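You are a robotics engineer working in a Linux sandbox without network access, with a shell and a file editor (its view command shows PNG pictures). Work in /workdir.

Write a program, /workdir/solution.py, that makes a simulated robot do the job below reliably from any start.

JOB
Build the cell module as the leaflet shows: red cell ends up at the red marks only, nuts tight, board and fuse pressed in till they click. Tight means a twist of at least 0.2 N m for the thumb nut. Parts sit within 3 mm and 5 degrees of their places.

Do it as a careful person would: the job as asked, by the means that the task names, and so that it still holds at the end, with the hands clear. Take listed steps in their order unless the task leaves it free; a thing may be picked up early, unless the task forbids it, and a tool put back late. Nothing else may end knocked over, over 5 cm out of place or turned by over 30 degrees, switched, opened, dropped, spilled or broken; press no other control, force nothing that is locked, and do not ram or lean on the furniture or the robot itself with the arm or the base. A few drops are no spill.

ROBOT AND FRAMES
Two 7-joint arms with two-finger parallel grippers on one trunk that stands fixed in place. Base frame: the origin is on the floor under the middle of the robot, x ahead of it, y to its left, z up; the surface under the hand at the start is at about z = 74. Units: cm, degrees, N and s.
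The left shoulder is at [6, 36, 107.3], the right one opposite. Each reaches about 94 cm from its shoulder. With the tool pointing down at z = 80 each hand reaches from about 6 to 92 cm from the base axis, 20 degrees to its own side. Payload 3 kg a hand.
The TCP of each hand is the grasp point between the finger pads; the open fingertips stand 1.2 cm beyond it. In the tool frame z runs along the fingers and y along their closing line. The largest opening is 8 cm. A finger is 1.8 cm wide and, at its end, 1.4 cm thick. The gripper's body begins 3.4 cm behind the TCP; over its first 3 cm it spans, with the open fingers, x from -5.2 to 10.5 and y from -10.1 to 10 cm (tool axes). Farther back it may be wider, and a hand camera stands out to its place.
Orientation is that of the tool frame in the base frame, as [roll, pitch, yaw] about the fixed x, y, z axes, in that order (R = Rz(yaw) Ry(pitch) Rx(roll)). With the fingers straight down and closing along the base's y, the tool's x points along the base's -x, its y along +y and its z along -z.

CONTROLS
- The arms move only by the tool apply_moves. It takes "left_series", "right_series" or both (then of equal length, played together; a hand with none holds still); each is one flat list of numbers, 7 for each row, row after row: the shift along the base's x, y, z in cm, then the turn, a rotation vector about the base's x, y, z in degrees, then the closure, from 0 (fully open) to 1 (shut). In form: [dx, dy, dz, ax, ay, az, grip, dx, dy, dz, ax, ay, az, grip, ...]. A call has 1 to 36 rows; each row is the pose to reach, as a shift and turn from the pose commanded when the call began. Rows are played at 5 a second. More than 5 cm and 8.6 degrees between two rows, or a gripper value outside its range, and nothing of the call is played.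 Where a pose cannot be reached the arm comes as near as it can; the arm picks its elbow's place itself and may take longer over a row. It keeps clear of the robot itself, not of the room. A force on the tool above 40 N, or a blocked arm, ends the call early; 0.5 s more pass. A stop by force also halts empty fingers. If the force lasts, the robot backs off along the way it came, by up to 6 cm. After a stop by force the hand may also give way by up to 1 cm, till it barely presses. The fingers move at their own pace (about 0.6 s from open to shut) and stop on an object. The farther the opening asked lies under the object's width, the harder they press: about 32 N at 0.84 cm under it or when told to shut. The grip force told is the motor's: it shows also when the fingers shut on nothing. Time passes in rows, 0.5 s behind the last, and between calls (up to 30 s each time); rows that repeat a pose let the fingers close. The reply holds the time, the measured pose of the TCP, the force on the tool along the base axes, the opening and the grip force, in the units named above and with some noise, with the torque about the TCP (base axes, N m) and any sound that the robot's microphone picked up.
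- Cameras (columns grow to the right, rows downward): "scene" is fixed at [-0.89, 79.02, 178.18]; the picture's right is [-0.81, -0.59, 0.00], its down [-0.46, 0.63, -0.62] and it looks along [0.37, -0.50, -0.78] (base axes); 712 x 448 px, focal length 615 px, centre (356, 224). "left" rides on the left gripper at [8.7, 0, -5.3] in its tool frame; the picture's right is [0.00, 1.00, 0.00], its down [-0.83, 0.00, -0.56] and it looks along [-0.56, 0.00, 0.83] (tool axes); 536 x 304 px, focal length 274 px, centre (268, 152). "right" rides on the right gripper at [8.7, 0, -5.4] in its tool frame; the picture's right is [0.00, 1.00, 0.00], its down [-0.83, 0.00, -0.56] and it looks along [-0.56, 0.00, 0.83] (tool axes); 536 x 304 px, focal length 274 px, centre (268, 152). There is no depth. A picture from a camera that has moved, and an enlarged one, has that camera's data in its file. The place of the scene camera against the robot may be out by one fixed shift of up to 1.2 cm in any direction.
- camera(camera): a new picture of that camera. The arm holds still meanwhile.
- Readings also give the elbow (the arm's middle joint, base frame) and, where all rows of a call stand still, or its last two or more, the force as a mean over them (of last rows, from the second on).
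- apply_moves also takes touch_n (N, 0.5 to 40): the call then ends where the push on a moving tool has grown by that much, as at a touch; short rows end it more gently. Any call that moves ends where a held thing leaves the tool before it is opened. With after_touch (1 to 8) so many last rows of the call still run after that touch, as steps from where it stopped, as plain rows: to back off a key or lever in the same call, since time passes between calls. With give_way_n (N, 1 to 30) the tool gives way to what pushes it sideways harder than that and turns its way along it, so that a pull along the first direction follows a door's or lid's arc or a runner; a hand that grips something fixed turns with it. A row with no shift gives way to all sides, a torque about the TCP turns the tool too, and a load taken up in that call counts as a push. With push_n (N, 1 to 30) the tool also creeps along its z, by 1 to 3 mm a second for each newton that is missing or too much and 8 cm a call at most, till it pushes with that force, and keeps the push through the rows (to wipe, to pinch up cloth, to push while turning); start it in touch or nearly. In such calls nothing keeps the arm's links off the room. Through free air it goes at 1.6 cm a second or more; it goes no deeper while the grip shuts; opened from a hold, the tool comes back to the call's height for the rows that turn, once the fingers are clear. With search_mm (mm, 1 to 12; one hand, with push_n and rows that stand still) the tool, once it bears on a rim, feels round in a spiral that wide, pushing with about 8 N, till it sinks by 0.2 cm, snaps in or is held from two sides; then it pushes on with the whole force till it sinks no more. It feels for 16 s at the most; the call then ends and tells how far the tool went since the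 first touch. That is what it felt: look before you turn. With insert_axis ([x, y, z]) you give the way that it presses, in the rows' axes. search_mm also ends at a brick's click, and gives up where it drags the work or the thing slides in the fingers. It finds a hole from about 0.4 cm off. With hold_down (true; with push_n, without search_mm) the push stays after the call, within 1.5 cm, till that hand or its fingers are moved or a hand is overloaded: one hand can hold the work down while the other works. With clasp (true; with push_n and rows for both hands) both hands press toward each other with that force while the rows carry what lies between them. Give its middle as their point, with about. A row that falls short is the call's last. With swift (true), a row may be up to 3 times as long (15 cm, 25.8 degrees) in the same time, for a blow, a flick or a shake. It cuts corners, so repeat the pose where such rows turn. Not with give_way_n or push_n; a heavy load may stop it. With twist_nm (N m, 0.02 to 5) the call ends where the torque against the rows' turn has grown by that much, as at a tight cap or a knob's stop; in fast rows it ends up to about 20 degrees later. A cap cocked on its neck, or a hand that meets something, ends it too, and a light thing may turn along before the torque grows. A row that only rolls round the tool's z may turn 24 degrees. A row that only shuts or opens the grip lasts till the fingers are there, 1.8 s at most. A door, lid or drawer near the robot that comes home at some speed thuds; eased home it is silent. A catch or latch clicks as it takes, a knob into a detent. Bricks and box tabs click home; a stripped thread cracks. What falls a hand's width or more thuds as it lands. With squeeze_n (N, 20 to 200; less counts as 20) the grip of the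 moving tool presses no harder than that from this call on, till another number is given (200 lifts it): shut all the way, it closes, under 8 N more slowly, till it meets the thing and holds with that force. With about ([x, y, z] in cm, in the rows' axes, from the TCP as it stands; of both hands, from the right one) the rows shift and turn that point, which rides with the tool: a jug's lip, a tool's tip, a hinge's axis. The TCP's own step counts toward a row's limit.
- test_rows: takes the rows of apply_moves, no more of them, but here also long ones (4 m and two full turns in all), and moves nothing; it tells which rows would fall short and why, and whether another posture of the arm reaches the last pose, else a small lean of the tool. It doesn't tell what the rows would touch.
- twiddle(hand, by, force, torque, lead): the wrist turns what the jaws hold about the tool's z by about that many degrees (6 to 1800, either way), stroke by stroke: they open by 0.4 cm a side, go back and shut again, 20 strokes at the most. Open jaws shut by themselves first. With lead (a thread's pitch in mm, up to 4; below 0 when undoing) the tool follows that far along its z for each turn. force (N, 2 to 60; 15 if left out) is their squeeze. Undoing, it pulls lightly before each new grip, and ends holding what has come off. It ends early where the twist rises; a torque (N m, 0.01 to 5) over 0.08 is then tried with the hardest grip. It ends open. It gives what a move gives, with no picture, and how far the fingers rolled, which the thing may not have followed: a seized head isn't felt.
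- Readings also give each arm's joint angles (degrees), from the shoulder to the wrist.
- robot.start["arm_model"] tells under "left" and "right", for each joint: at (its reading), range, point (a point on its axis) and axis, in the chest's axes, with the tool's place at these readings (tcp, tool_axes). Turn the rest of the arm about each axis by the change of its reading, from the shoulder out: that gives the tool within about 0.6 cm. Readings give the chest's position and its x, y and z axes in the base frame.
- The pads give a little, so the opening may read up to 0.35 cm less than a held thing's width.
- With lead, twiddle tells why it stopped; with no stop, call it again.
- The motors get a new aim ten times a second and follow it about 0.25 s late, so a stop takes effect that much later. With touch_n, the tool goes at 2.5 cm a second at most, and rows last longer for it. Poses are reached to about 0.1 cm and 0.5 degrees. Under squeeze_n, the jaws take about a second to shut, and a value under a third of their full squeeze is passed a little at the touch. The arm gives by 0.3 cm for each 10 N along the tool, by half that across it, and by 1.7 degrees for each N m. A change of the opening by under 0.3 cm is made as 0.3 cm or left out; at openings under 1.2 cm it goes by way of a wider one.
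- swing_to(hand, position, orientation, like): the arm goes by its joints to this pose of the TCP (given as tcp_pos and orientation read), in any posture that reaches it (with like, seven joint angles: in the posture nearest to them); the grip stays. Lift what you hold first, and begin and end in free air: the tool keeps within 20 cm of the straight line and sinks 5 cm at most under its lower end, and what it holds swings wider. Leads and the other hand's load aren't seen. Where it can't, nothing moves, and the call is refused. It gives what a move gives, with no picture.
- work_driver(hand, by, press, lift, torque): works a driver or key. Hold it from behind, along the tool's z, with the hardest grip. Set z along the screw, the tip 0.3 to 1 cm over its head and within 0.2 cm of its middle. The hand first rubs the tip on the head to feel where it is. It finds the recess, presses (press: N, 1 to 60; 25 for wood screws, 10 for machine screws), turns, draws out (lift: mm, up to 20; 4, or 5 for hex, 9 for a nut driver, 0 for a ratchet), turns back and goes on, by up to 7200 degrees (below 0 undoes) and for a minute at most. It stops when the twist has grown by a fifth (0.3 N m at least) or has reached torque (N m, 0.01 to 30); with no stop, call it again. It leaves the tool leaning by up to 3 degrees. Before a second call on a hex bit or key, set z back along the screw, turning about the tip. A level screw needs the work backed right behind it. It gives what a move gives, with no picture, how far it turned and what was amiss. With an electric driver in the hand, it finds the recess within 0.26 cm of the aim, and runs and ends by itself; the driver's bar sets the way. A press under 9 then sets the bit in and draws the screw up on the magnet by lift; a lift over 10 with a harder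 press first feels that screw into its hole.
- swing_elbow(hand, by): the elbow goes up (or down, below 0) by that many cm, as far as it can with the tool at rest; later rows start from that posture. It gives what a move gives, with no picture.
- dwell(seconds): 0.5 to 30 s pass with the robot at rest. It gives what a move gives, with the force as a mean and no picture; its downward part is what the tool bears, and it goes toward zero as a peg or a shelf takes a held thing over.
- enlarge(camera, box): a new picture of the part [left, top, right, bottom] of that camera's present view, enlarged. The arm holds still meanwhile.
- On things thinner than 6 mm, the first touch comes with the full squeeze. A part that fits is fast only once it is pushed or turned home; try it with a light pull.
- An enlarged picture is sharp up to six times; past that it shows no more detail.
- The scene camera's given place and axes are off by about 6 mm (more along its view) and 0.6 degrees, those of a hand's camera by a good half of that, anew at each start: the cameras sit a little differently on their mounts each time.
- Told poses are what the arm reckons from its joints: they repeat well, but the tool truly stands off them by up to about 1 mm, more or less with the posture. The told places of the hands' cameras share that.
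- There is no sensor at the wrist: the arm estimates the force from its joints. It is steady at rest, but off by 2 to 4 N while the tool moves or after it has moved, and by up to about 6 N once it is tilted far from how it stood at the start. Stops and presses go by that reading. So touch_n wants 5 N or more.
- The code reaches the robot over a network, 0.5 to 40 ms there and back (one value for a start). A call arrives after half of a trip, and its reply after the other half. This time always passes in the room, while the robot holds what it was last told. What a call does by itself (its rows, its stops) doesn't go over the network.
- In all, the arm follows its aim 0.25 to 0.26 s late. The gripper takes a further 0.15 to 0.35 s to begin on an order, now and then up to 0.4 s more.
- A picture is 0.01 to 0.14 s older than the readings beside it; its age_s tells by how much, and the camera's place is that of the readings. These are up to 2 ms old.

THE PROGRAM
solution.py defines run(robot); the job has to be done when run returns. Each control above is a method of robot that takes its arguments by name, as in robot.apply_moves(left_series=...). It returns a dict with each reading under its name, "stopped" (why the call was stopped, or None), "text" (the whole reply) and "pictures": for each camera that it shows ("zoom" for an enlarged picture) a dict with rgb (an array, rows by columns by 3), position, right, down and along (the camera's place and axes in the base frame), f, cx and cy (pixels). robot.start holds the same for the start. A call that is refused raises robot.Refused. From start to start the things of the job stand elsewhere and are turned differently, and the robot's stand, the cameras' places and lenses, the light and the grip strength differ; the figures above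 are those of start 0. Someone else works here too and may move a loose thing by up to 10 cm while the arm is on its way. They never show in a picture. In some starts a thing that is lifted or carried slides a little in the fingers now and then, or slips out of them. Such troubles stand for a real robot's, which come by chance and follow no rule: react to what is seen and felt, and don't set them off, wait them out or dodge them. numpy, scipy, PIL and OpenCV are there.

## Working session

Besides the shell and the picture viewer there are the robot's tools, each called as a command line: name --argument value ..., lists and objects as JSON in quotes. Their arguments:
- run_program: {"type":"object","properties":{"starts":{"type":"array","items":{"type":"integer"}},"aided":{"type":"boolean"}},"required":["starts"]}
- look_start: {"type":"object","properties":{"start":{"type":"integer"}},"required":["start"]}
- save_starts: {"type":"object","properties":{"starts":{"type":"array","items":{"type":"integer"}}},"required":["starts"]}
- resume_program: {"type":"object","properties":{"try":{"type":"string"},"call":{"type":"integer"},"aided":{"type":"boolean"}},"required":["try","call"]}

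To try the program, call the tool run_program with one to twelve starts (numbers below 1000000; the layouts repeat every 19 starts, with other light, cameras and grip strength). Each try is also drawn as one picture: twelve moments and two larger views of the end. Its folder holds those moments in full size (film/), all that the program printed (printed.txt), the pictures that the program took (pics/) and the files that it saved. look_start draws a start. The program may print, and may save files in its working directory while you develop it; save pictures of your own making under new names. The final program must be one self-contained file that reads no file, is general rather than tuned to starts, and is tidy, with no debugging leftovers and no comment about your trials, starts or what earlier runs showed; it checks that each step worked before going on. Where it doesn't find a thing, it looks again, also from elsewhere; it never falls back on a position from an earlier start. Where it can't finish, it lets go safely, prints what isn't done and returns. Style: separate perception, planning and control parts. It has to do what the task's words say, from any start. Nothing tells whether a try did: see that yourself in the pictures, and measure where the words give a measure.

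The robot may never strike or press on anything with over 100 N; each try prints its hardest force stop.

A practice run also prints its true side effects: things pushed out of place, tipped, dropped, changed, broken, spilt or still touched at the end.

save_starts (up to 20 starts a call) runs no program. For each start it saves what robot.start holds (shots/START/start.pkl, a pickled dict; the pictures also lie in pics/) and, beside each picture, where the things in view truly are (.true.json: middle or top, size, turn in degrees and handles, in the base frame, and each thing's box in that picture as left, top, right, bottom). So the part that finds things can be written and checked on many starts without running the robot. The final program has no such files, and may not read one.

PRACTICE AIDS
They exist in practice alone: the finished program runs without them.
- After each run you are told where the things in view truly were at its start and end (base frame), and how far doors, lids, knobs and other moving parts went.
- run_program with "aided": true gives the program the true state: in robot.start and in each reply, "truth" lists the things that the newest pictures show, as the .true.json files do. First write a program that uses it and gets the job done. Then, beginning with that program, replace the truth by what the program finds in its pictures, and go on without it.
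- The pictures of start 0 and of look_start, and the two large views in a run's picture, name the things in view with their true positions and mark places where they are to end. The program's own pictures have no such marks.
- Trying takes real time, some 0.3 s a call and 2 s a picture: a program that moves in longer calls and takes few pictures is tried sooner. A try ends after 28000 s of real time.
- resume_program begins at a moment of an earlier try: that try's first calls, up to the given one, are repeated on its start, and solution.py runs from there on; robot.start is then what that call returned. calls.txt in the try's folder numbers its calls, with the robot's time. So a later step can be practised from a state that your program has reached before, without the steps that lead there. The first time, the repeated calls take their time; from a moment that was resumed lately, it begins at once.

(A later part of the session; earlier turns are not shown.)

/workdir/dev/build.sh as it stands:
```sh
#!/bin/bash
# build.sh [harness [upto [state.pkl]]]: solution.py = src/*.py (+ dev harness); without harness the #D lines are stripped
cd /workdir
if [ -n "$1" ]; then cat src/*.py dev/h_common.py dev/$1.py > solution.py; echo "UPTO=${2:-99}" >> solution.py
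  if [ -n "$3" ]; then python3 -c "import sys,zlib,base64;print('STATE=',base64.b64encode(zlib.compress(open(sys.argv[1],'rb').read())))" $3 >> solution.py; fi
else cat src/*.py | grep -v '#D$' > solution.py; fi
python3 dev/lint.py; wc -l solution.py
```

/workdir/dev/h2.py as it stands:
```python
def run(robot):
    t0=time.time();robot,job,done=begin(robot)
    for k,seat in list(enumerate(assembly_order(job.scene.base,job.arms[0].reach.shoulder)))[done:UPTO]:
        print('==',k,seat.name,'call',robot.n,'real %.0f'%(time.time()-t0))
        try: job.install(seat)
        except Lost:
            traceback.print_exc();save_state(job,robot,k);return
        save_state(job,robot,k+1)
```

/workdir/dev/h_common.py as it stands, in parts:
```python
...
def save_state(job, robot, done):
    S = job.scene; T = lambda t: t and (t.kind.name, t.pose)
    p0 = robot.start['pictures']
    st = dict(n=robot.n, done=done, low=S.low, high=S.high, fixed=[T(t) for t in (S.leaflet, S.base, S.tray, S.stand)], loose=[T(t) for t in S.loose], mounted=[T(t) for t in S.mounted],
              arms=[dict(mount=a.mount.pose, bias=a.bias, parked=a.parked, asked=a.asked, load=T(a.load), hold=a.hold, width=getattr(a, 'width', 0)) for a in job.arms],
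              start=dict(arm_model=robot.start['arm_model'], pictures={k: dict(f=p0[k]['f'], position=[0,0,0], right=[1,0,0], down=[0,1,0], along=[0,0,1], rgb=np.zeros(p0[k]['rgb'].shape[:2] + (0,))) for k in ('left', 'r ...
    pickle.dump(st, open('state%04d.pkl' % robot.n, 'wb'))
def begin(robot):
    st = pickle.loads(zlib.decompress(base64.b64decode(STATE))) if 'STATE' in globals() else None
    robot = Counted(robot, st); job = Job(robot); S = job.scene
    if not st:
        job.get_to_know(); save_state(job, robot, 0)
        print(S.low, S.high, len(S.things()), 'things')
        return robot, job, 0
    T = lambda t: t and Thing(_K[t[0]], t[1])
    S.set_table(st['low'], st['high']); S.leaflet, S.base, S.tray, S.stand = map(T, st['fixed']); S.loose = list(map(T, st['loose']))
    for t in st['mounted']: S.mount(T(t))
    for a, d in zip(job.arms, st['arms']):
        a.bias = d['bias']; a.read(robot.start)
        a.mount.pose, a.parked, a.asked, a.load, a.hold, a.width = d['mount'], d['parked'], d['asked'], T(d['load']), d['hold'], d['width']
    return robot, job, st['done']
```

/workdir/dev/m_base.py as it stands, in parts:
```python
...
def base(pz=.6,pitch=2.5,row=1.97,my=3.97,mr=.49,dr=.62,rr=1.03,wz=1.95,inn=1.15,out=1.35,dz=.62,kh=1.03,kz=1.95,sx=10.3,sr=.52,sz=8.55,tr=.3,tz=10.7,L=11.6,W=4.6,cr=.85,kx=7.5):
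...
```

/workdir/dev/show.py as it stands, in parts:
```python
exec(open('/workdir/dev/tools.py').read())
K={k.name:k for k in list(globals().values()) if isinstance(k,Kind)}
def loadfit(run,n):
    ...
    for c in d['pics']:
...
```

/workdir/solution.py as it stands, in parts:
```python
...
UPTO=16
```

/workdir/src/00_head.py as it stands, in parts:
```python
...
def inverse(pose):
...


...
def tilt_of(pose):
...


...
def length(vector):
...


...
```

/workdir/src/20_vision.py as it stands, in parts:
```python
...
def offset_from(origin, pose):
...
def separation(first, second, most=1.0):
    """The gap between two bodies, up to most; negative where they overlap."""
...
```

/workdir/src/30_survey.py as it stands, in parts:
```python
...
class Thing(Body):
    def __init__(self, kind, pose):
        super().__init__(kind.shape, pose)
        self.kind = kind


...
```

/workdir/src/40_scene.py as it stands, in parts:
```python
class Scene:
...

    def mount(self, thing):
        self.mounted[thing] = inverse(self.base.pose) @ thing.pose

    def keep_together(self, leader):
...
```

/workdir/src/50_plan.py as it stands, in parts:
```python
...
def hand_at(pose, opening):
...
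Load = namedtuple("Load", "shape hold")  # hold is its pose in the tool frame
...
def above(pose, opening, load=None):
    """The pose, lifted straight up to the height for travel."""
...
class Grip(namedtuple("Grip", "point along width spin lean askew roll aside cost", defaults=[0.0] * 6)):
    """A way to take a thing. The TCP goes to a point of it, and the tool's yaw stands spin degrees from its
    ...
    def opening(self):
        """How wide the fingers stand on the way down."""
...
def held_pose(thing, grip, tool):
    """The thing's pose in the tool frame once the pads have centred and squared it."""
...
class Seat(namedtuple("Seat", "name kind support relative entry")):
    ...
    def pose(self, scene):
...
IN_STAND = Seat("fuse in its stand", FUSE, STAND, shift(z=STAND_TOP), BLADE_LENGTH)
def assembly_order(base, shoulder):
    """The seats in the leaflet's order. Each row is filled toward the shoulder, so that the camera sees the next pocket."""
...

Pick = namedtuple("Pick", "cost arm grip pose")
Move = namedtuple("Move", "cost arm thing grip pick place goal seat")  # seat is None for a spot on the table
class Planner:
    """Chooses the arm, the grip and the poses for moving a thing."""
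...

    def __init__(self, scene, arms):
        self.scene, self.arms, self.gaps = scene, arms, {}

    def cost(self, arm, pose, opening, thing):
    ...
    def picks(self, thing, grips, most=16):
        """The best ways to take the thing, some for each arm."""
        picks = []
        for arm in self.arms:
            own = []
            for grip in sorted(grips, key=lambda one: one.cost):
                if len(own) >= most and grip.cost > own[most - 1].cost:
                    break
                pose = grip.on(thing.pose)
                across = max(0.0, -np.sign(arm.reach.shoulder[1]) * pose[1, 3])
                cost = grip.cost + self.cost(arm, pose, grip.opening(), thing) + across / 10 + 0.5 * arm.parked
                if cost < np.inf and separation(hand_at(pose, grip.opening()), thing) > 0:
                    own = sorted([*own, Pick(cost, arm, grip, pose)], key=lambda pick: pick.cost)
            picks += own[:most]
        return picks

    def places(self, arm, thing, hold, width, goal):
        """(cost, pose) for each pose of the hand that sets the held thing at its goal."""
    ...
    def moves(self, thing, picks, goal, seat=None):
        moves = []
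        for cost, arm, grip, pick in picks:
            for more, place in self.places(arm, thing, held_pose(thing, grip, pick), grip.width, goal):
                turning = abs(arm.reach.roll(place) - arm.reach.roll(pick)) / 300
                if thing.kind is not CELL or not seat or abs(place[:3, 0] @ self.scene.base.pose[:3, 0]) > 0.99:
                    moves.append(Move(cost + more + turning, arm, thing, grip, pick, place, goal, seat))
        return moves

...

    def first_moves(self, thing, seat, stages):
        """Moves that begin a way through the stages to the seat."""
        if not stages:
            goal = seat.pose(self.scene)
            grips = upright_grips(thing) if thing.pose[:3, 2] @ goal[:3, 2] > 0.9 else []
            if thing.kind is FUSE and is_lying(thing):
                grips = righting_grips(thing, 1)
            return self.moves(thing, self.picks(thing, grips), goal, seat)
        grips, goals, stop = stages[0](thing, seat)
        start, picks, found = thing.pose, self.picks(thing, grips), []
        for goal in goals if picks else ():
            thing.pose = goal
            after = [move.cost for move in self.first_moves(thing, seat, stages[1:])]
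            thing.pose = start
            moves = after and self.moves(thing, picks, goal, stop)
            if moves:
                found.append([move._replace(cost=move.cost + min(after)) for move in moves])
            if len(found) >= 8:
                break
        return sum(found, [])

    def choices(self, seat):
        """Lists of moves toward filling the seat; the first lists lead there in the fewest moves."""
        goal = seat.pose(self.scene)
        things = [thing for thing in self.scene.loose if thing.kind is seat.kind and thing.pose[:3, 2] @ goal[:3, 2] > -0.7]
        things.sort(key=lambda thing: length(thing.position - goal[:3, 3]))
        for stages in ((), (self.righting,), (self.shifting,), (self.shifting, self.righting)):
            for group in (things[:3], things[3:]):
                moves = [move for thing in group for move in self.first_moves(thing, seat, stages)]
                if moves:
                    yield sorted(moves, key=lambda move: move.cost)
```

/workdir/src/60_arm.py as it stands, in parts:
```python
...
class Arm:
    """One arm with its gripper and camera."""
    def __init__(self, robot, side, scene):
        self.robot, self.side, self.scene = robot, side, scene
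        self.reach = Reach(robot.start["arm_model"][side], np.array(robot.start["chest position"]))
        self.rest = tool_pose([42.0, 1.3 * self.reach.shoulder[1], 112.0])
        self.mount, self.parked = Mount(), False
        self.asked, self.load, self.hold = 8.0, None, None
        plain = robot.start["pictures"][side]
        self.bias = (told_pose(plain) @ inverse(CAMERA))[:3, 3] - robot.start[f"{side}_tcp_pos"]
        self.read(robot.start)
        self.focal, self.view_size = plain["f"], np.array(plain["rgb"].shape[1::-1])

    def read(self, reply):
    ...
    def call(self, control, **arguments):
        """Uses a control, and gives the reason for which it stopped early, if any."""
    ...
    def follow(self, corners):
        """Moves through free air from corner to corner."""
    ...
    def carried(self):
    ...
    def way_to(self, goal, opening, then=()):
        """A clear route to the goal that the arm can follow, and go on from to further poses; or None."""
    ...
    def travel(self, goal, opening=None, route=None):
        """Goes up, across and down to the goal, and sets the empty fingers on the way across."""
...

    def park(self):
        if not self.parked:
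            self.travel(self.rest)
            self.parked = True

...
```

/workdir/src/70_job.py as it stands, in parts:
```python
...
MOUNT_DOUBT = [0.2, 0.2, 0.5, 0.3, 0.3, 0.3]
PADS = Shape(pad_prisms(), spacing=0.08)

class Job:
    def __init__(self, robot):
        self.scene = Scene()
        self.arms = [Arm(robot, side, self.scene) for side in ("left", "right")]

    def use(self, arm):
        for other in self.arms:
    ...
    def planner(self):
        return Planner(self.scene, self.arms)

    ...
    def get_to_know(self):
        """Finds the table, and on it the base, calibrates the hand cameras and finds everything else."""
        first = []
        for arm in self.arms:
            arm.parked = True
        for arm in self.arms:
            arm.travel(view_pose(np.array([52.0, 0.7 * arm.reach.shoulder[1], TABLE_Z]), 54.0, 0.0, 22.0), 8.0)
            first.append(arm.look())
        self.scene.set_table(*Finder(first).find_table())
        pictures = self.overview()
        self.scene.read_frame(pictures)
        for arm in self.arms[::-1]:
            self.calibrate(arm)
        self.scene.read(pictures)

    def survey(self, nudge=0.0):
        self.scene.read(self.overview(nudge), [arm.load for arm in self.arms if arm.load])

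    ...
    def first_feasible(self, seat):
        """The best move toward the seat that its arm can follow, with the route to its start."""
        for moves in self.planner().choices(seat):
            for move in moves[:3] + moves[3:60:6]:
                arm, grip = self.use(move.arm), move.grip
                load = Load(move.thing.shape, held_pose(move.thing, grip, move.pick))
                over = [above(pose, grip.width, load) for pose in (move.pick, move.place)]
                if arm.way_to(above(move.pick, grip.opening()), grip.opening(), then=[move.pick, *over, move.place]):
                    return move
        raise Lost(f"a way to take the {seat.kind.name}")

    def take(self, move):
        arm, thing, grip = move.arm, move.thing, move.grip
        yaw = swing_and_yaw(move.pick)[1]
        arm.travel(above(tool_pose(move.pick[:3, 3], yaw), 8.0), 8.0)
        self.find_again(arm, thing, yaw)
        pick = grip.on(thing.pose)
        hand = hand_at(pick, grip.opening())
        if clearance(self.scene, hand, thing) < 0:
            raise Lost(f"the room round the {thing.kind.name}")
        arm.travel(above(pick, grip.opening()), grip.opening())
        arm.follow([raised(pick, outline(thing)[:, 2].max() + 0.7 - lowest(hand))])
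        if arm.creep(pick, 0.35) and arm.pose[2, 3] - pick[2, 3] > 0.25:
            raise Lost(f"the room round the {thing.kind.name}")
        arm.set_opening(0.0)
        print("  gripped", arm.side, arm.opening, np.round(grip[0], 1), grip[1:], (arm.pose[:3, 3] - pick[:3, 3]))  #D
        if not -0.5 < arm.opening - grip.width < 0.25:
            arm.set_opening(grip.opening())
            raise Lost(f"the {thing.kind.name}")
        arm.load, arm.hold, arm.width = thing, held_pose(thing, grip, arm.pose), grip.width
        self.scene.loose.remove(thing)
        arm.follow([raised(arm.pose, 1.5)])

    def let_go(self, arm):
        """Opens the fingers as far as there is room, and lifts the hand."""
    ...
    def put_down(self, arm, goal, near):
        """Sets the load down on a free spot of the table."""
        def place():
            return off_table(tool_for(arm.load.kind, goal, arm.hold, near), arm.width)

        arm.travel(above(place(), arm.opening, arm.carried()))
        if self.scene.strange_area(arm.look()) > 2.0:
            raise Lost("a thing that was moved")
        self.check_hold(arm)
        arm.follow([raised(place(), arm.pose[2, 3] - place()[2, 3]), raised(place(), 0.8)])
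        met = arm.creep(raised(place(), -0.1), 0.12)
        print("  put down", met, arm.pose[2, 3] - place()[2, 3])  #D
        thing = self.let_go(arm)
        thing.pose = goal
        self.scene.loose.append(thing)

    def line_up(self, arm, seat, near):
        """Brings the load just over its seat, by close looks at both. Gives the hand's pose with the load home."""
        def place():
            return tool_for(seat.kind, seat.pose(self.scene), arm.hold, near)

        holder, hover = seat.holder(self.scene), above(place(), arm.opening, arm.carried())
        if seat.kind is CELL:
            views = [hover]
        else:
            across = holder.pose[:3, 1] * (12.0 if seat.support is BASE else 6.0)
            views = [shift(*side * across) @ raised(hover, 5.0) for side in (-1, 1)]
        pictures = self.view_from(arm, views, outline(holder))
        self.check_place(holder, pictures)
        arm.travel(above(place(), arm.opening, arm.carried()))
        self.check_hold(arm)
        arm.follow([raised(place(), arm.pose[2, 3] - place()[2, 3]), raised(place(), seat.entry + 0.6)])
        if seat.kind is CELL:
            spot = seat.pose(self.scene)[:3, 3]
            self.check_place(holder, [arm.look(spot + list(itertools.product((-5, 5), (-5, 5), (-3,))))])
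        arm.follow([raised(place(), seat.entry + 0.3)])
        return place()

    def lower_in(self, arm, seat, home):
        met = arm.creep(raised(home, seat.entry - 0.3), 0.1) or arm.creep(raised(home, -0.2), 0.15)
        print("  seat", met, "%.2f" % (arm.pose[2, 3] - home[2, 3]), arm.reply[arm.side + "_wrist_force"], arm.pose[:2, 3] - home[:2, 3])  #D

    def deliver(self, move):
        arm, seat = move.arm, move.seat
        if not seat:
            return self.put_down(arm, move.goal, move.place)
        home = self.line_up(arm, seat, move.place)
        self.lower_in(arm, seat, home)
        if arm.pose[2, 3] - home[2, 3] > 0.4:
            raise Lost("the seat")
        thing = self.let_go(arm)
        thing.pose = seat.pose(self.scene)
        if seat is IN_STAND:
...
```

View /workdir/v/a.png

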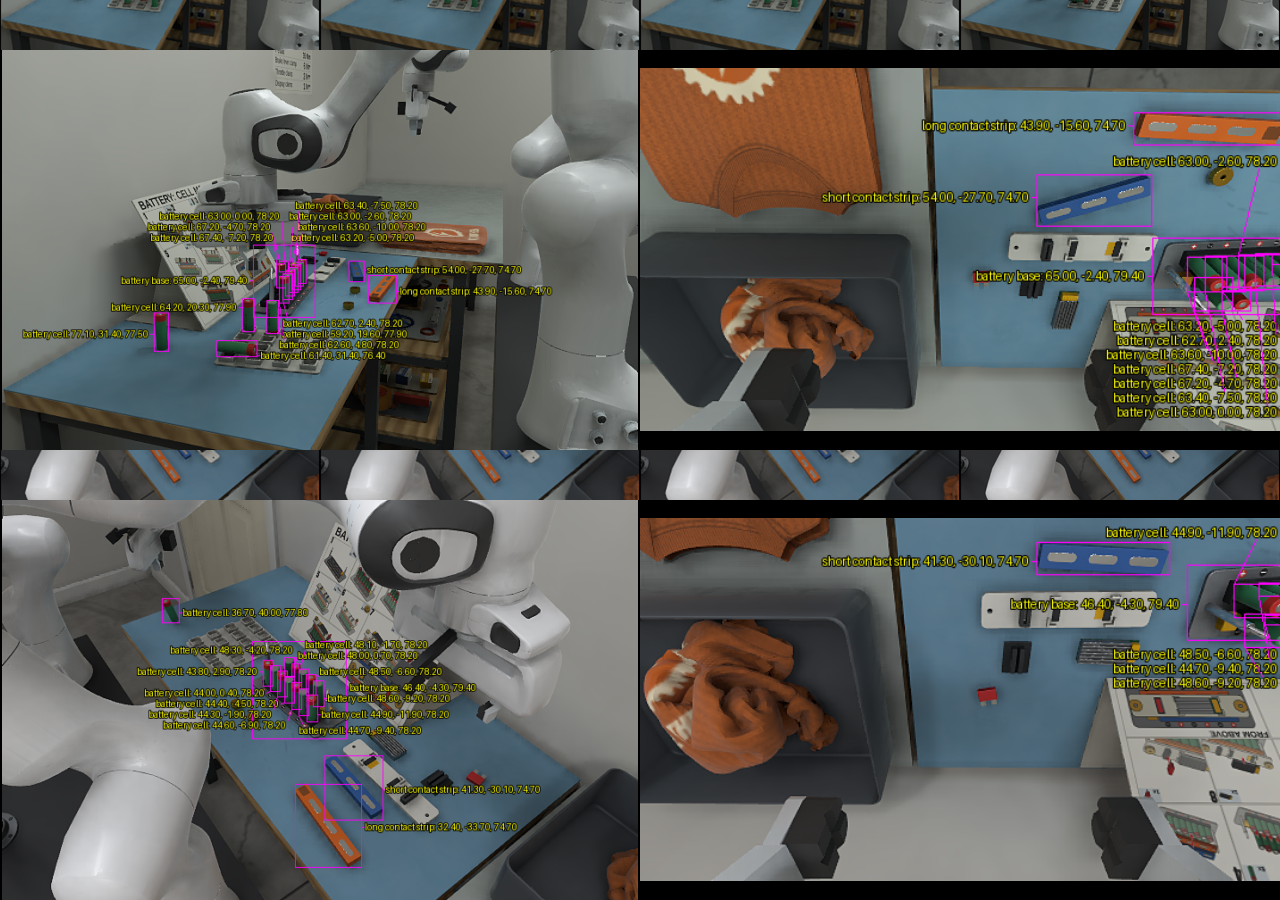

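```bash
cd /workdir; python3 - <<'E'
p='src/40_scene.py'; s=open(p).read()
s=s.replace("""    def mount(self, thing):
        self.mounted[thing] = inverse(self.base.pose) @ thing.pose
""","""    def mount(self, thing, seat):
        thing.pose, thing.seat = seat.pose(self), seat
        self.mounted[thing] = inverse(self.base.pose) @ thing.pose

    def empty(self, seats):
        return [seat for seat in seats if not any(thing.seat is seat for thing in self.mounted)]
""")
open(p,'w').write(s)
p='src/30_survey.py'; s=open(p).read()
s=s.replace("        self.kind = kind\n","        self.kind, self.seat = kind, None\n")
open(p,'w').write(s)

p='src/50_plan.py'; s=open(p).read()
s=s.replace('''Pick = namedtuple("Pick", "cost arm grip pose")''','''Pick = namedtuple("Pick", "cost arm grip pose hold")''')
s=s.replace('''    def __init__(self, scene, arms):
        self.scene, self.arms, self.gaps = scene, arms, {}
''','''    def __init__(self, scene, arms, failed):
        self.scene, self.arms, self.failed, self.gaps = scene, arms, failed, {}
''')
s=s.replace('''                cost = grip.cost + self.cost(arm, pose, grip.opening(), thing) + across / 10 + 0.5 * arm.parked
                if cost < np.inf and separation(hand_at(pose, grip.opening()), thing) > 0:
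                    own = sorted([*own, Pick(cost, arm, grip, pose)], key=lambda pick: pick.cost)
''','''                tries = sum(move.arm is arm and length(offset_from(move.pick, pose) / [1, 1, 1, 20, 20, 20]) < 0.6
                            for move in self.failed)
                cost = grip.cost + self.cost(arm, pose, grip.opening(), thing) + across / 10 + 0.5 * arm.parked + tries ** 2
                if cost < np.inf and separation(hand_at(pose, grip.opening()), thing) > 0:
                    own = sorted([*own, Pick(cost, arm, grip, pose, held_pose(thing, grip, pose))], key=lambda pick: pick.cost)
''')
s=s.replace('''        for cost, arm, grip, pick in picks:
            for more, place in self.places(arm, thing, held_pose(thing, grip, pick), grip.width, goal):''','''        for cost, arm, grip, pick, hold in picks:
            for more, place in self.places(arm, thing, hold, grip.width, goal):''')
s=s.replace('''    def first_moves(self, thing, seat, stages):
        """Moves that begin a way through the stages to the seat."""
''','''    def first_moves(self, thing, seat, stages, held=()):
        """Moves that begin a way through the stages to the seat. held is the pick of a thing already in a hand."""
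''')
s=s.replace("return self.moves(thing, self.picks(thing, grips), goal, seat)","return self.moves(thing, held or self.picks(thing, grips), goal, seat)")
s=s.replace("start, picks, found = thing.pose, self.picks(thing, grips), []","start, picks, found = thing.pose, held or self.picks(thing, grips), []")
s=s.replace('''        things.sort(key=lambda thing: length(thing.position - goal[:3, 3]))
''','''        things.sort(key=lambda thing: length(thing.position - goal[:3, 3]))
        held = [Pick(0.0, arm, arm.grip, arm.pose, arm.hold) for arm in self.arms if arm.load]
        things = [pick.arm.load for pick in held] or things
''')
s=s.replace("self.first_moves(thing, seat, stages)]","self.first_moves(thing, seat, stages, held)]")
open(p,'w').write(s)

p='src/60_arm.py'; s=open(p).read()
s=s.replace("self.asked, self.load, self.hold = 8.0, None, None","self.asked, self.load, self.grip, self.hold = 8.0, None, None, None")
open(p,'w').write(s)

p='src/70_job.py'; s=open(p).read()
s=s.replace("""        self.arms = [Arm(robot, side, self.scene) for side in ("left", "right")]
""","""        self.arms = [Arm(robot, side, self.scene) for side in ("left", "right")]
        self.seats, self.failed = [], []
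""")
s=s.replace("Planner(self.scene, self.arms)","Planner(self.scene, self.arms, self.failed)")
s=s.replace("arm.load, arm.hold, arm.width = thing, held_pose(thing, grip, arm.pose), grip.width","arm.load, arm.grip, arm.hold = thing, grip, held_pose(thing, grip, arm.pose)")
s=s.replace("arm.width","arm.grip.width")
s=s.replace("""        self.scene.read(pictures)

""","""        self.scene.read(pictures)
        self.seats = assembly_order(self.scene.base, self.arms[0].reach.shoulder)

""")
s=s.replace("""                load = Load(move.thing.shape, held_pose(move.thing, grip, move.pick))
                over = [above(pose, grip.width, load) for pose in (move.pick, move.place)]
                if arm.way_to(above(move.pick, grip.opening()), grip.opening(), then=[move.pick, *over, move.place]):
                    return move
""","""                load = arm.carried() or Load(move.thing.shape, held_pose(move.thing, grip, move.pick))
                poses = [above(move.place, grip.width, load), move.place]
                if not arm.load:
                    poses = [above(move.pick, grip.opening()), move.pick, above(move.pick, grip.width, load), *poses]
                if arm.way_to(poses[0], grip.opening(), then=poses[1:]):
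                    return move
""")
i=s.index("        thing = self.let_go(arm)\n        thing.pose = seat.pose(self.scene)")
s=s[:i]+'''        thing = self.let_go(arm)
        if seat is IN_STAND:
            thing.pose = seat.pose(self.scene)
            self.scene.loose.append(thing)
        else:
            self.scene.mount(thing, seat)

    def advance(self, seat):
        """Makes one move toward filling the seat."""
        move = self.first_feasible(seat)
        self.failed.append(move)
        if not move.arm.load:
            self.take(move)
        self.deliver(move)
        self.failed.pop()

    def recover(self, setbacks):
        """Lifts the hands clear, lets things come to rest and looks at the whole table anew."""
        for arm in self.arms:
            arm.withdraw()
        self.arms[0].call("dwell", seconds=2.0)
        self.survey(nudge=(0.0, 4.0, -4.0)[setbacks % 3])

    def build(self):
        """Fills the seats in their order, and gives up after too many setbacks in a row."""
        setbacks, in_doubt = 0, False
        while self.scene.empty(self.seats) and setbacks < MOST_SETBACKS:
            seat = self.scene.empty(self.seats)[0]
            try:
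                if in_doubt:
                    self.recover(setbacks - 1)
                    in_doubt = False
                else:
                    self.advance(seat)
            except Lost as lost:
                print(f"At the {seat.name}: looking again for {lost}.")
                setbacks, in_doubt = setbacks + 1, True
            if not in_doubt and not self.scene.empty([seat]):
                setbacks = 0
'''
s=s.replace("PADS = Shape","MOST_SETBACKS = 8\nPADS = Shape")
open(p,'w').write(s)
p='src/60_arm.py'; s=open(p).read()
s=s.replace('''    def park(self):''','''    def withdraw(self):
        """Goes straight up to the height for travel."""
        self.follow([above(self.pose, self.opening, self.carried())])

    def park(self):''')
open(p,'w').write(s)

p='dev/h_common.py'; s=open(p).read()
s=s.replace("mounted=[T(t) for t in S.mounted],","mounted=[T(t) for t in S.mounted], seats=[t.seat.name for t in S.mounted], order=[t.name for t in job.seats],")
s=s.replace("width=getattr(a, 'width', 0)","grip=a.grip and tuple(a.grip)").replace("a.hold, a.width =","a.hold, a.grip =").replace("d['width']","d['grip'] and Grip(*d['grip'])")
s=s.replace("    for t in st['mounted']: S.mount(T(t))\n","""    N = {t.name: t for t in assembly_order(S.base, job.arms[0].reach.shoulder)}; job.seats = [N[n] for n in st['order']]
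    for t, n in zip(st['mounted'], st['seats']): S.mount(T(t), N[n])
""")
open(p,'w').write(s)
open('dev/h2.py','w').write('''def run(robot):
    t0=time.time();robot,job,done=begin(robot);adv,rec=job.advance,job.recover
    if done<0: job.recover(0)
    job.seats=job.seats
    class Done(Exception): pass
    def advance(seat):
        save_state(job,robot,0)
        k=[s.name for s in job.seats].index(seat.name)
        if k>=UPTO: raise Done
        print('==',k,seat.name,'call',robot.n,'real %.0f'%(time.time()-t0));adv(seat)
    def recover(n):
        save_state(job,robot,-1);print('== recover',n,'call',robot.n)
        if n>=globals().get('MOSTREC',3): raise Done
        rec(n);print('   loose',[(t.kind.name,*np.round(t.position,1).tolist(),round(tilt_of(t.pose))) for t in job.scene.loose])
    job.advance,job.recover=advance,recover
    try: job.build();save_state(job,robot,0)
    except Done: pass
    print('END call',robot.n,[s.name for s in job.scene.empty(job.seats)][:1])
''')
E
dev/build.sh h2 16
```

```text
1814 solution.py
```

run_program --starts '[7,9]' --aided true

```text
start 7: the program ran to its end; ended at 343 s after 263 calls; force stops 1, the hardest at 40 N; side effects: pack cell1 is still touched; picture: runs/020_start7/film.png
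truly, at the start (base frame, cm): battery base middle [62.2, -0.9, 79.4], turned -109.0 degrees; battery cell middle [62.2, 30.6, 77.9], turned 95.0 degrees; battery cell middle [52.6, 25.7, 77.9], turned 142.0 degrees; battery cell middle [67.5, 27.0, 77.9], turned -171.0 degrees; battery cell middle [57.2, 30.2, 77.9], turned -124.0 degrees; battery cell middle [45.4, 23.2, 77.5], turned -165.0 degrees; battery cell middle [62.9, 22.6, 77.9], turned -30.0 degrees; battery cell middle [58.9, 16.1, 77.5], turned -46.0 degrees; battery cell middle [66.8, 35.0, 77.9], turned 64.0 degrees; battery cell middle [52.9, 21.8, 77.9], turned 111.0 degrees; battery cell middle [66.8, 15.3, 77.5], turned 127.0 degrees; battery cell middle [57.5, 26.2, 77.9], turned -155.0 degrees; battery cell middle [45.2, 28.3, 77.5], turned 112.0 degrees; battery cell middle [61.8, 34.6, 77.9], turned -61.0 degrees; long contact strip middle [45.7, -31.1, 74.7], turned -88.0 degrees; short contact strip middle [52.3, -27.9, 74.7], turned 88.0 degrees
truly, at the end (base frame, cm): battery base middle [62.2, -0.9, 79.4], turned -109.0 degrees; battery cell middle [61.1, 1.8, 91.0], turned 60.0 degrees; battery cell middle [52.6, 25.7, 77.9], turned 142.0 degrees; battery cell middle [61.0, 2.1, 79.5], turned 172.0 degrees; battery cell middle [57.2, 30.2, 77.9], turned -124.0 degrees; battery cell middle [58.0, -7.3, 78.2], turned 175.0 degrees; battery cell middle [60.4, -0.5, 78.3], turned -52.0 degrees; battery cell middle [58.9, 16.1, 77.5], turned -46.0 degrees; battery cell middle [66.8, 35.0, 77.9], turned 64.0 degrees; battery cell middle [58.8, -4.9, 78.2], turned 91.0 degrees; battery cell middle [59.6, -2.7, 78.3], turned 105.0 degrees; battery cell middle [57.5, 26.2, 77.9],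 turned -155.0 degrees; battery cell middle [45.2, 28.3, 77.5], turned 112.0 degrees; battery cell middle [61.8, 34.6, 77.9], turned -61.0 degrees; long contact strip middle [45.7, -31.1, 74.7], turned -88.0 degrees; short contact strip middle [52.3, -27.9, 74.7], turned 88.0 degrees
'cell', 61.3, 3.1, 77.5, 180), ('board', 69.9, -21.9, 74.0, 0), ('fuse', 83.1, -25.6, 74.4, 93), ('nut', 50.6, 1.0, 74.0, 0), ('nut', 48.4, -5.9, 74.0, 0)]
== 4 cell 3 of the long row call 190 real 145
At the cell 3 of the long row: looking again for a way to take the cell.
== recover 1 call 190
   loose [('clamp bar', 62.4, -31.4, 74.1, 0), ('long strip', 45.7, -31.0, 74.0, 0), ('short strip', 52.3, -27.9, 74.0, 0), ('cell', 66.9, 35.0, 77.9, 0), ('cell', 62.2, 30.7, 77.9, 0), ('cell', 45.3, 28.4, 77.5, 0), ('cell', 58.9, 16.1, 77.5, 0), ('cell', 57.6, 26.2, 77.9, 180), ('cell', 57.3, 30.2, 77.9, 180), ('cell', 61.9, 34.6, 77.9, 180), ('cell', 52.6, 25.8, 77.9, 180), ('cell', 61.6, 0.6, 75.0, 87), ('board', 69.9, -21.9, 74.0, 0), ('fuse', 83.1, -25.6, 74.4, 91), ('nut', 50.6, 1.1, 74.0, 0), ('nut', 48.4, -5.8, 74.0, 0)]
== 4 cell 3 of the long row call 209 real 176
  [22]  look cell strange 0.0 share 0.91 [-0.02 -0.08 -0.01] [62.21 30.59 77.9 ]
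  gripped left 2.05 [0.  0.  3.4] (None, 2.1, -75, 0.0, 0.0, 0.0, 0.0, 0.0) [0.01 0.01 0.01]
  [23]  place base 1 0.94 [ 0.03 -0.08  0.   -0.   -0.    0.14]
  [24]  hold 0.87 [0.01 0.   0.11] [-0.   -0.37 -0.  ]
   call 229 apply_moves STOP stopped in row 7 (left hand): the force on the tool passed its limit at 40 N (the readings are from after the stop); the commanded pose is now the measured one | sound None
At the cell 3 of the long row: looking again for the way of the left arm (stopped in row 7 (left hand): the force on the tool passed its limit at 40 N (the readings are from after the stop); the commanded pose is now the measured one).
== recover 2 call 229
   loose [('clamp bar', 62.4, -31.4, 74.1, 0), ('long strip', 45.7, -31.1, 74.0, 0), ('short strip', 52.3, -27.9, 74.0, 0), ('cell', 66.9, 35.1, 77.9, 0), ('cell', 61.9, 34.6, 77.9, 180), ('cell', 45.3, 28.4, 77.5, 0), ('cell', 58.9, 16.1, 77.5, 0), ('cell', 57.2, 30.2, 77.9, 180), ('cell', 52.6, 25.8, 77.9, 180), ('cell', 57.6, 26.2, 77.9, 180), ('cell', 61.3, 2.8, 77.5, 180), ('board', 69.9, -22.0, 74.0, 0), ('fuse', 83.1, -25.6, 74.4, 91), ('nut', 50.5, 1.0, 73.9, 0), ('nut', 48.4, -5.9, 74.0, 0)]
== 4 cell 3 of the long row call 254 real 223
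  [25]  place base 1 0.96 [-0.08 -0.02 -0.    0.    0.    0.04]
  [26]  hold 0.03 [-0.01  0.   -0.02] [-0.   -0.05 -0.  ]
  [27]  hold 0.24 [-0.46  0.02  0.2 ] [-0.11 -3.25 -0.  ]
At the cell 3 of the long row: looking again for the cell in the fingers.
== recover 3 call 263
END call 263 ['cell 3 of the long row']

start 9: the program ran to its end; ended at 699 s after 564 calls; force stops 0; side effects: none; picture: runs/020_start9/film.png
truly, at the start (base frame, cm): battery base middle [60.4, -12.4, 79.4], turned -82.0 degrees; battery cell middle [53.6, 27.3, 77.5], turned 33.0 degrees; battery cell middle [49.0, 10.9, 77.9], turned 142.0 degrees; battery cell middle [63.9, 12.3, 77.9], turned -171.0 degrees; battery cell middle [53.6, 15.3, 77.9], turned -124.0 degrees; battery cell middle [46.1, 31.9, 77.5], turned 157.0 degrees; battery cell middle [59.3, 7.8, 77.9], turned -30.0 degrees; battery cell middle [54.3, 7.3, 77.9], turned 17.0 degrees; battery cell middle [59.6, 31.1, 77.5], turned 133.0 degrees; battery cell middle [49.4, 6.9, 77.9], turned 111.0 degrees; battery cell middle [64.3, 8.3, 77.9], turned 158.0 degrees; battery cell middle [54.0, 11.3, 77.9], turned -155.0 degrees; battery cell middle [48.6, 14.8, 77.9], turned -108.0 degrees; battery cell middle [58.2, 19.8, 77.9], turned -61.0 degrees; long contact strip middle [42.2, -22.9, 74.7], turned 98.0 degrees; short contact strip middle [46.5, -41.0, 74.7], turned 131.0 degrees
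truly, at the end (base frame, cm): battery base middle [60.4, -12.4, 79.4], turned -82.0 degrees; battery cell middle [57.5, -5.2, 78.2], turned -20.0 degrees; battery cell middle [58.4, -12.7, 78.2], turned 134.0 degrees; battery cell middle [59.5, -20.1, 78.2], turned 167.0 degrees; battery cell middle [62.3, -12.2, 78.2], turned -146.0 degrees; battery cell middle [62.0, -9.7, 78.2], turned 112.0 degrees; battery cell middle [59.1, -17.6, 78.2], turned -51.0 degrees; battery cell middle [58.1, -10.2, 78.2], turned 10.0 degrees; battery cell middle [62.6, -14.6, 78.2], turned 95.0 degrees; battery cell middle [61.7, -7.3, 78.2], turned -91.0 degrees; battery cell middle [61.4, -4.8, 78.2], turned 121.0 degrees; battery cell middle [57.7, -7.7, 78.2], turned -161.0 degrees; battery cell middle [58.8, -15.1, 78.2], turned -130.0 degrees; battery cell middle [63.0, -17.1, 78.2], turned -83.0 degrees; long contact strip middle [58.5, -12.7, 81.8], turned -82.0 degrees; short contact strip middle [62.2, -10.9, 81.8], turned 98.0 degrees
[-0.01 -0.04]
== 12 cell 1 of the short row call 413 real 301
  [56]  look cell strange 0.0 share 0.76 [-0.   -0.   -0.02] [64.27  8.33 77.91]
  gripped left 2.03 [0.  0.  3.4] (None, 2.1, -45, 0.0, 0.0, 0.0, 0.0, 0.0) [0.03 0.01 0.01]
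  [57]  place base 1 0.97 [-0.02 -0.    0.    0.   -0.    0.12]
  [58]  hold 0.79 [ 0.   -0.02 -0.03] [ 0.17 -0.14 -0.  ]
  [59]  place base 1 0.91 [-0.02 -0.02 -0.01  0.   -0.   -0.13]
  seat False 0.00 [0.0, 0.4, 2.6] [-0.01 -0.01]
== 13 blue strip call 437 real 317
  [60]  look short strip strange 0.0 share 0.59 [ 0.05 -0.09  0.03] [ 46.59 -40.95  74.05]
  gripped right 2.66 [0.  0.  1.8] (0, 2.7, 0, 0.0, 0.0, 0.0, 0.0, 0.0) [-0.01 -0.03  0.01]
  [61]  place base 1 0.96 [-0.03 -0.03  0.   -0.    0.   -0.04]
  [62]  hold 0.86 [0.09 0.01 0.  ] [-0.06  0.08  0.28]
   call 460 apply_moves STOP stopped in row 4 (right hand): touch | sound None
  seat True 0.07 [-0.7, -0.3, 1.5] [ 0.06 -0.03]
== 14 orange strip call 462 real 334
  [63]  look long strip strange 0.0 share 0.85 [-0.03 -0.03  0.01] [ 42.21 -22.9   74.01]
  gripped right 2.66 [7.7 0.  1.8] (0, 2.7, 0, 0.0, 0.0, 0.0, 0.0, 1.925) [-0.01  0.03  0.04]
  [64]  place base 1 0.96 [ 0.02  0.    0.    0.   -0.    0.  ]
  [65]  hold 1.00 [0.   0.   0.43] [-0.03 -2.52  0.05]
  seat False -0.05 [-0.2, 1.9, 4.8] [0.07 0.02]
== 15 clamp bar call 486 real 353
  [66]  look clamp bar strange 0.0 share 0.88 [ 0.03 -0.05  0.04] [ 57.81 -38.93  74.19]
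  gripped right 4.76 [0.  0.  1.3] (0, 4.8, 180, 0.0, 0.0, 0.0, 0.0, 0.0) [ 0.06 -0.03 -0.01]
  [67]  place base 1 0.00 [0. 0. 0. 0. 0. 0.]
At the clamp bar: looking again for the base.
== recover 0 call 501
   loose [('board', 64.5, -31.1, 74.0, 0), ('fuse', 78.2, -49.1, 74.4, 94), ('nut', 46.5, 1.2, 74.0, 0), ('nut', 45.5, -4.9, 74.0, 0)]
== 15 clamp bar call 526 real 392
  [68]  place base 1 0.00 [0. 0. 0. 0. 0. 0.]
At the clamp bar: looking again for the base.
== recover 1 call 530
   loose [('board', 64.5, -31.2, 74.0, 0), ('fuse', 78.2, -49.2, 74.4, 96), ('nut', 46.5, 1.2, 74.0, 0), ('nut', 45.5, -5.0, 74.0, 0)]
== 15 clamp bar call 555 real 427
  [69]  place base 1 0.00 [0. 0. 0. 0. 0. 0.]
At the clamp bar: looking again for the base.
== recover 2 call 559
   call 564 apply_moves STOP stopped in row 9 (right hand): the held thing left the tool; the commanded pose is now the measured one | sound None
At the clamp bar: looking again for the clamp bar, which slipped out of the fingers.
== recover 3 call 564
END call 564 ['clamp bar']
```

```bash
cd /workdir; grep -n "STOP\|At the\|recover" runs/020_start7/printed.txt runs/020_start9/printed.txt | grep -v touch | cut -c1-220 | head -20; grep -n -A22 "== 4 cell" runs/020_start7/printed.txt | head -14 | cut -c1-400; ls runs/020_start7/pics | tail -40 | tr '\n' ' '; python3 dev/show.py 020_start7 1.4 23 24 25 27
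```

```text
runs/020_start7/printed.txt:36:   call 165 apply_moves STOP stopped in row 15 (left hand): the held thing left the tool; the commanded pose is now the measured one | sound None
runs/020_start7/printed.txt:37:At the cell 3 of the long row: looking again for the cell, which slipped out of the fingers.
runs/020_start7/printed.txt:38:== recover 0 call 165
runs/020_start7/printed.txt:41:At the cell 3 of the long row: looking again for a way to take the cell.
runs/020_start7/printed.txt:42:== recover 1 call 190
runs/020_start7/printed.txt:49:   call 229 apply_moves STOP stopped in row 7 (left hand): the force on the tool passed its limit at 40 N (the readings are from after the stop); the commanded pose is now the measured one 
runs/020_start7/printed.txt:50:At the cell 3 of the long row: looking again for the way of the left arm (stopped in row 7 (left hand): the force on the tool passed its limit at 40 N (the readings are from after the stop)
runs/020_start7/printed.txt:51:== recover 2 call 229
runs/020_start7/printed.txt:57:At the cell 3 of the long row: looking again for the cell in the fingers.
runs/020_start7/printed.txt:58:== recover 3 call 263
runs/020_start9/printed.txt:28:   call 140 apply_moves STOP stopped in row 12 (left hand): the held thing left the tool; the commanded pose is now the measured one | sound None
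runs/020_start9/printed.txt:29:At the cell 4 of the long row: looking again for the cell, which slipped out of the fingers.
runs/020_start9/printed.txt:30:== recover 0 call 140
runs/020_start9/printed.txt:125:At the clamp bar: looking again for the base.
runs/020_start9/printed.txt:126:== recover 0 call 501
runs/020_start9/printed.txt:130:At the clamp bar: looking again for the base.
runs/020_start9/printed.txt:131:== recover 1 call 530
runs/020_start9/printed.txt:135:At the clamp bar: looking again for the base.
runs/020_start9/printed.txt:136:== recover 2 call 559
runs/020_start9/printed.txt:137:   call 564 apply_moves STOP stopped in row 9 (right hand): the held thing left the tool; the commanded pose is now the measured one | sound None
33:== 4 cell 3 of the long row call 152 real 111
34-  [21]  look cell strange 0.0 share 0.88 [-0.07 -0.05 -0.  ] [67.51 27.02 77.93]
35-  gripped left 2.05 [0.  0.  3.4] (None, 2.1, -90, 0.0, 0.0, 0.0, 0.0, 0.0) [ 0.03  0.01 -0.04]
36-   call 165 apply_moves STOP stopped in row 15 (left hand): the held thing left the tool; the commanded pose is now the measured one | sound None
37-At the cell 3 of the long row: looking again for the cell, which slipped out of the fingers.
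38-== recover 0 call 165
39-   loose [('clamp bar', 62.5, -31.4, 74.1, 0), ('long strip', 45.7, -31.0, 74.0, 0), ('short strip', 52.3, -27.9, 74.0, 0), ('cell', 66.9, 35.0, 77.9, 0), ('cell', 62.3, 30.6, 77.9, 0), ('cell', 45.3, 28.4, 77.5, 0), ('cell', 58.9, 16.1, 77.5, 0), ('cell', 61.9, 34.6, 77.9, 180), ('cell', 52.6, 25.8, 77.9, 180), ('cell', 57.3, 30.2, 77.9, 180), ('cell', 57.6, 26.2, 77.9, 180), ('cell', 61.3, 3.
40:== 4 cell 3 of the long row call 190 real 145
41-At the cell 3 of the long row: looking again for a way to take the cell.
42-== recover 1 call 190
43-   loose [('clamp bar', 62.4, -31.4, 74.1, 0), ('long strip', 45.7, -31.0, 74.0, 0), ('short strip', 52.3, -27.9, 74.0, 0), ('cell', 66.9, 35.0, 77.9, 0), ('cell', 62.2, 30.7, 77.9, 0), ('cell', 45.3, 28.4, 77.5, 0), ('cell', 58.9, 16.1, 77.5, 0), ('cell', 57.6, 26.2, 77.9, 180), ('cell', 57.3, 30.2, 77.9, 180), ('cell', 61.9, 34.6, 77.9, 180), ('cell', 52.6, 25.8, 77.9, 180), ('cell', 61.6, 0.
44:== 4 cell 3 of the long row call 209 real 176
45-  [22]  look cell strange 0.0 share 0.91 [-0.02 -0.08 -0.01] [62.21 30.59 77.9 ]
46-  gripped left 2.05 [0.  0.  3.4] (None, 2.1, -75, 0.0, 0.0, 0.0, 0.0, 0.0) [0.01 0.01 0.01]
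205_left.json 205_left.png 210_right.json 210_right.png 213_right.json 213_right.png 217_right.json 217_right.png 226_left.json 226_left.png 229_left.json 229_left.png 235_right.json 235_right.png 238_right.json 238_right.png 245_left.json 245_left.png 246_zoom.json 246_zoom.png 256_zoom.json 256_zoom.png 259_zoom.json 259_zoom.png 268_left.json 268_left.png 272_left.json 272_left.png 275_left.json 275_left.png 280_right.json 280_right.png 283_right.json 283_right.png 286_right.json 286_right.png 293_zoom.json 293_zoom.png 296_zoom.json 296_zoom.png 
```

View /workdir/v/a.png

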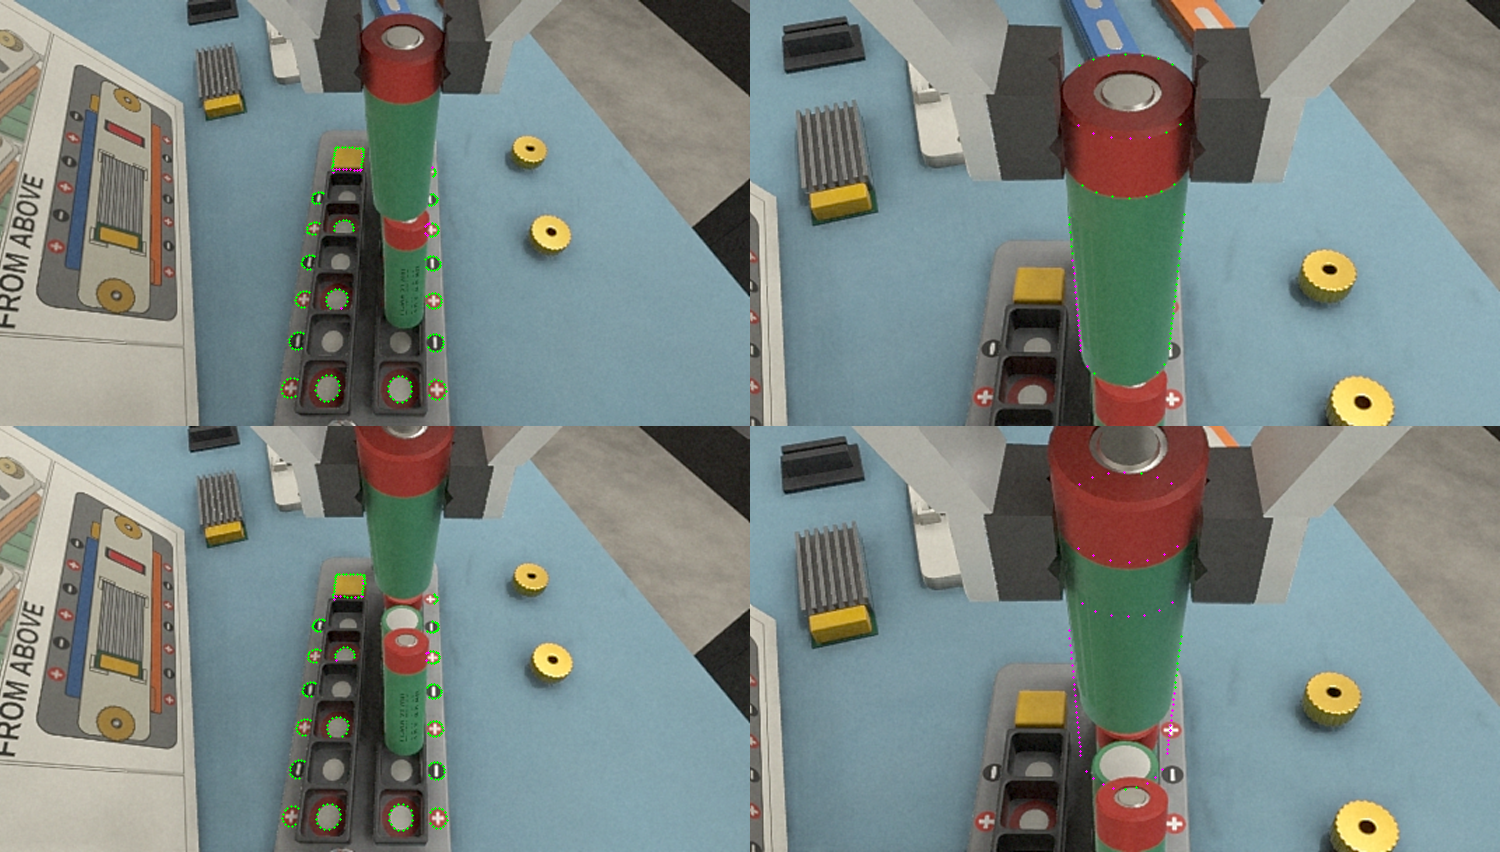

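```bash
cd /workdir; sed -n 28,50p runs/020_start9/printed.txt | cut -c1-330; ls runs/020_start9/*.pkl | grep state | tail -12 | tr '\n' ' '; python3 dev/show.py 020_start9 1.3 64 65 66 67
```

```text
   call 140 apply_moves STOP stopped in row 12 (left hand): the held thing left the tool; the commanded pose is now the measured one | sound None
At the cell 4 of the long row: looking again for the cell, which slipped out of the fingers.
== recover 0 call 140
   loose [('clamp bar', 57.8, -38.9, 74.2, 0), ('long strip', 42.2, -22.9, 74.0, 0), ('short strip', 46.5, -40.9, 74.0, 0), ('cell', 50.7, -7.0, 75.0, 91), ('cell', 64.3, 8.3, 77.9, 0), ('cell', 46.1, 31.9, 77.5, 0), ('cell', 59.6, 31.1, 77.5, 0), ('cell', 53.6, 27.3, 77.5, 0), ('cell', 54.3, 7.4, 77.9, 0), ('cell', 58.2, 19.8, 
== 3 cell 4 of the long row call 165 real 129
  [18]  look cell strange 0.0 share 0.80 [0.03 0.07 0.02] [48.97 10.91 77.91]
  gripped left 2.03 [ 0.   0.  -3.4] (None, 2.1, -75, 0.0, 0.0, 0.0, 0.0, 0.0) [ 0.02  0.01 -0.01]
  [19]  place base 1 0.98 [ 0.07  0.01 -0.   -0.   -0.    0.32]
  [20]  hold 0.80 [ 0.06 -0.01  0.01] [ 0.15  0.72 -0.  ]
  [21]  place base 1 0.98 [ 0.01  0.02 -0.03  0.   -0.    0.04]
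  seat False -0.01 [-1.9, 1.7, 3.9] [ 0.04 -0.05]
== 4 cell 3 of the long row call 191 real 152
  [22]  look cell strange 0.0 share 0.89 [ 0.02  0.06 -0.02] [54.33  7.41 77.91]
  gripped left 2.03 [0.  0.  3.4] (None, 2.1, -75, 0.0, 0.0, 0.0, 0.0, 0.0) [ 0.03 -0.05  0.01]
  [23]  place base 1 0.99 [ 0.01  0.    0.01  0.   -0.   -0.01]
  [24]  hold 0.83 [-0.08  0.01  0.05] [-0.11 -0.84  0.01]
  [25]  place base 1 0.95 [ 0.    0.01 -0.    0.   -0.    0.03]
  seat False -0.07 [-1.7, -1.9, 3.3] [0.03 0.  ]
== 5 cell 2 of the long row call 215 real 167
  [26]  look cell strange 0.0 share 0.89 [ 0.03  0.01 -0.02] [54.   11.35 77.87]
  gripped left 2.03 [ 0.   0.  -3.4] (None, 2.1, -75, 0.0, 0.0, 0.0, 0.0, 0.0) [-0.03 -0.03 -0.03]
  [27]  place base 1 0.98 [-0.04 -0.01  0.    0.   -0.   -0.08]
  [28]  hold 0.73 [ 0.03 -0.01 -0.02] [0.   0.91 0.  ]
runs/020_start9/state0359.pkl runs/020_start9/state0387.pkl runs/020_start9/state0413.pkl runs/020_start9/state0437.pkl runs/020_start9/state0462.pkl runs/020_start9/state0486.pkl runs/020_start9/state0501.pkl runs/020_start9/state0526.pkl runs/020_start9/state0530.pkl runs/020_start9/state0555.pkl runs/020_start9/state0559.pkl runs/020_start9/state0564.pkl 
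```

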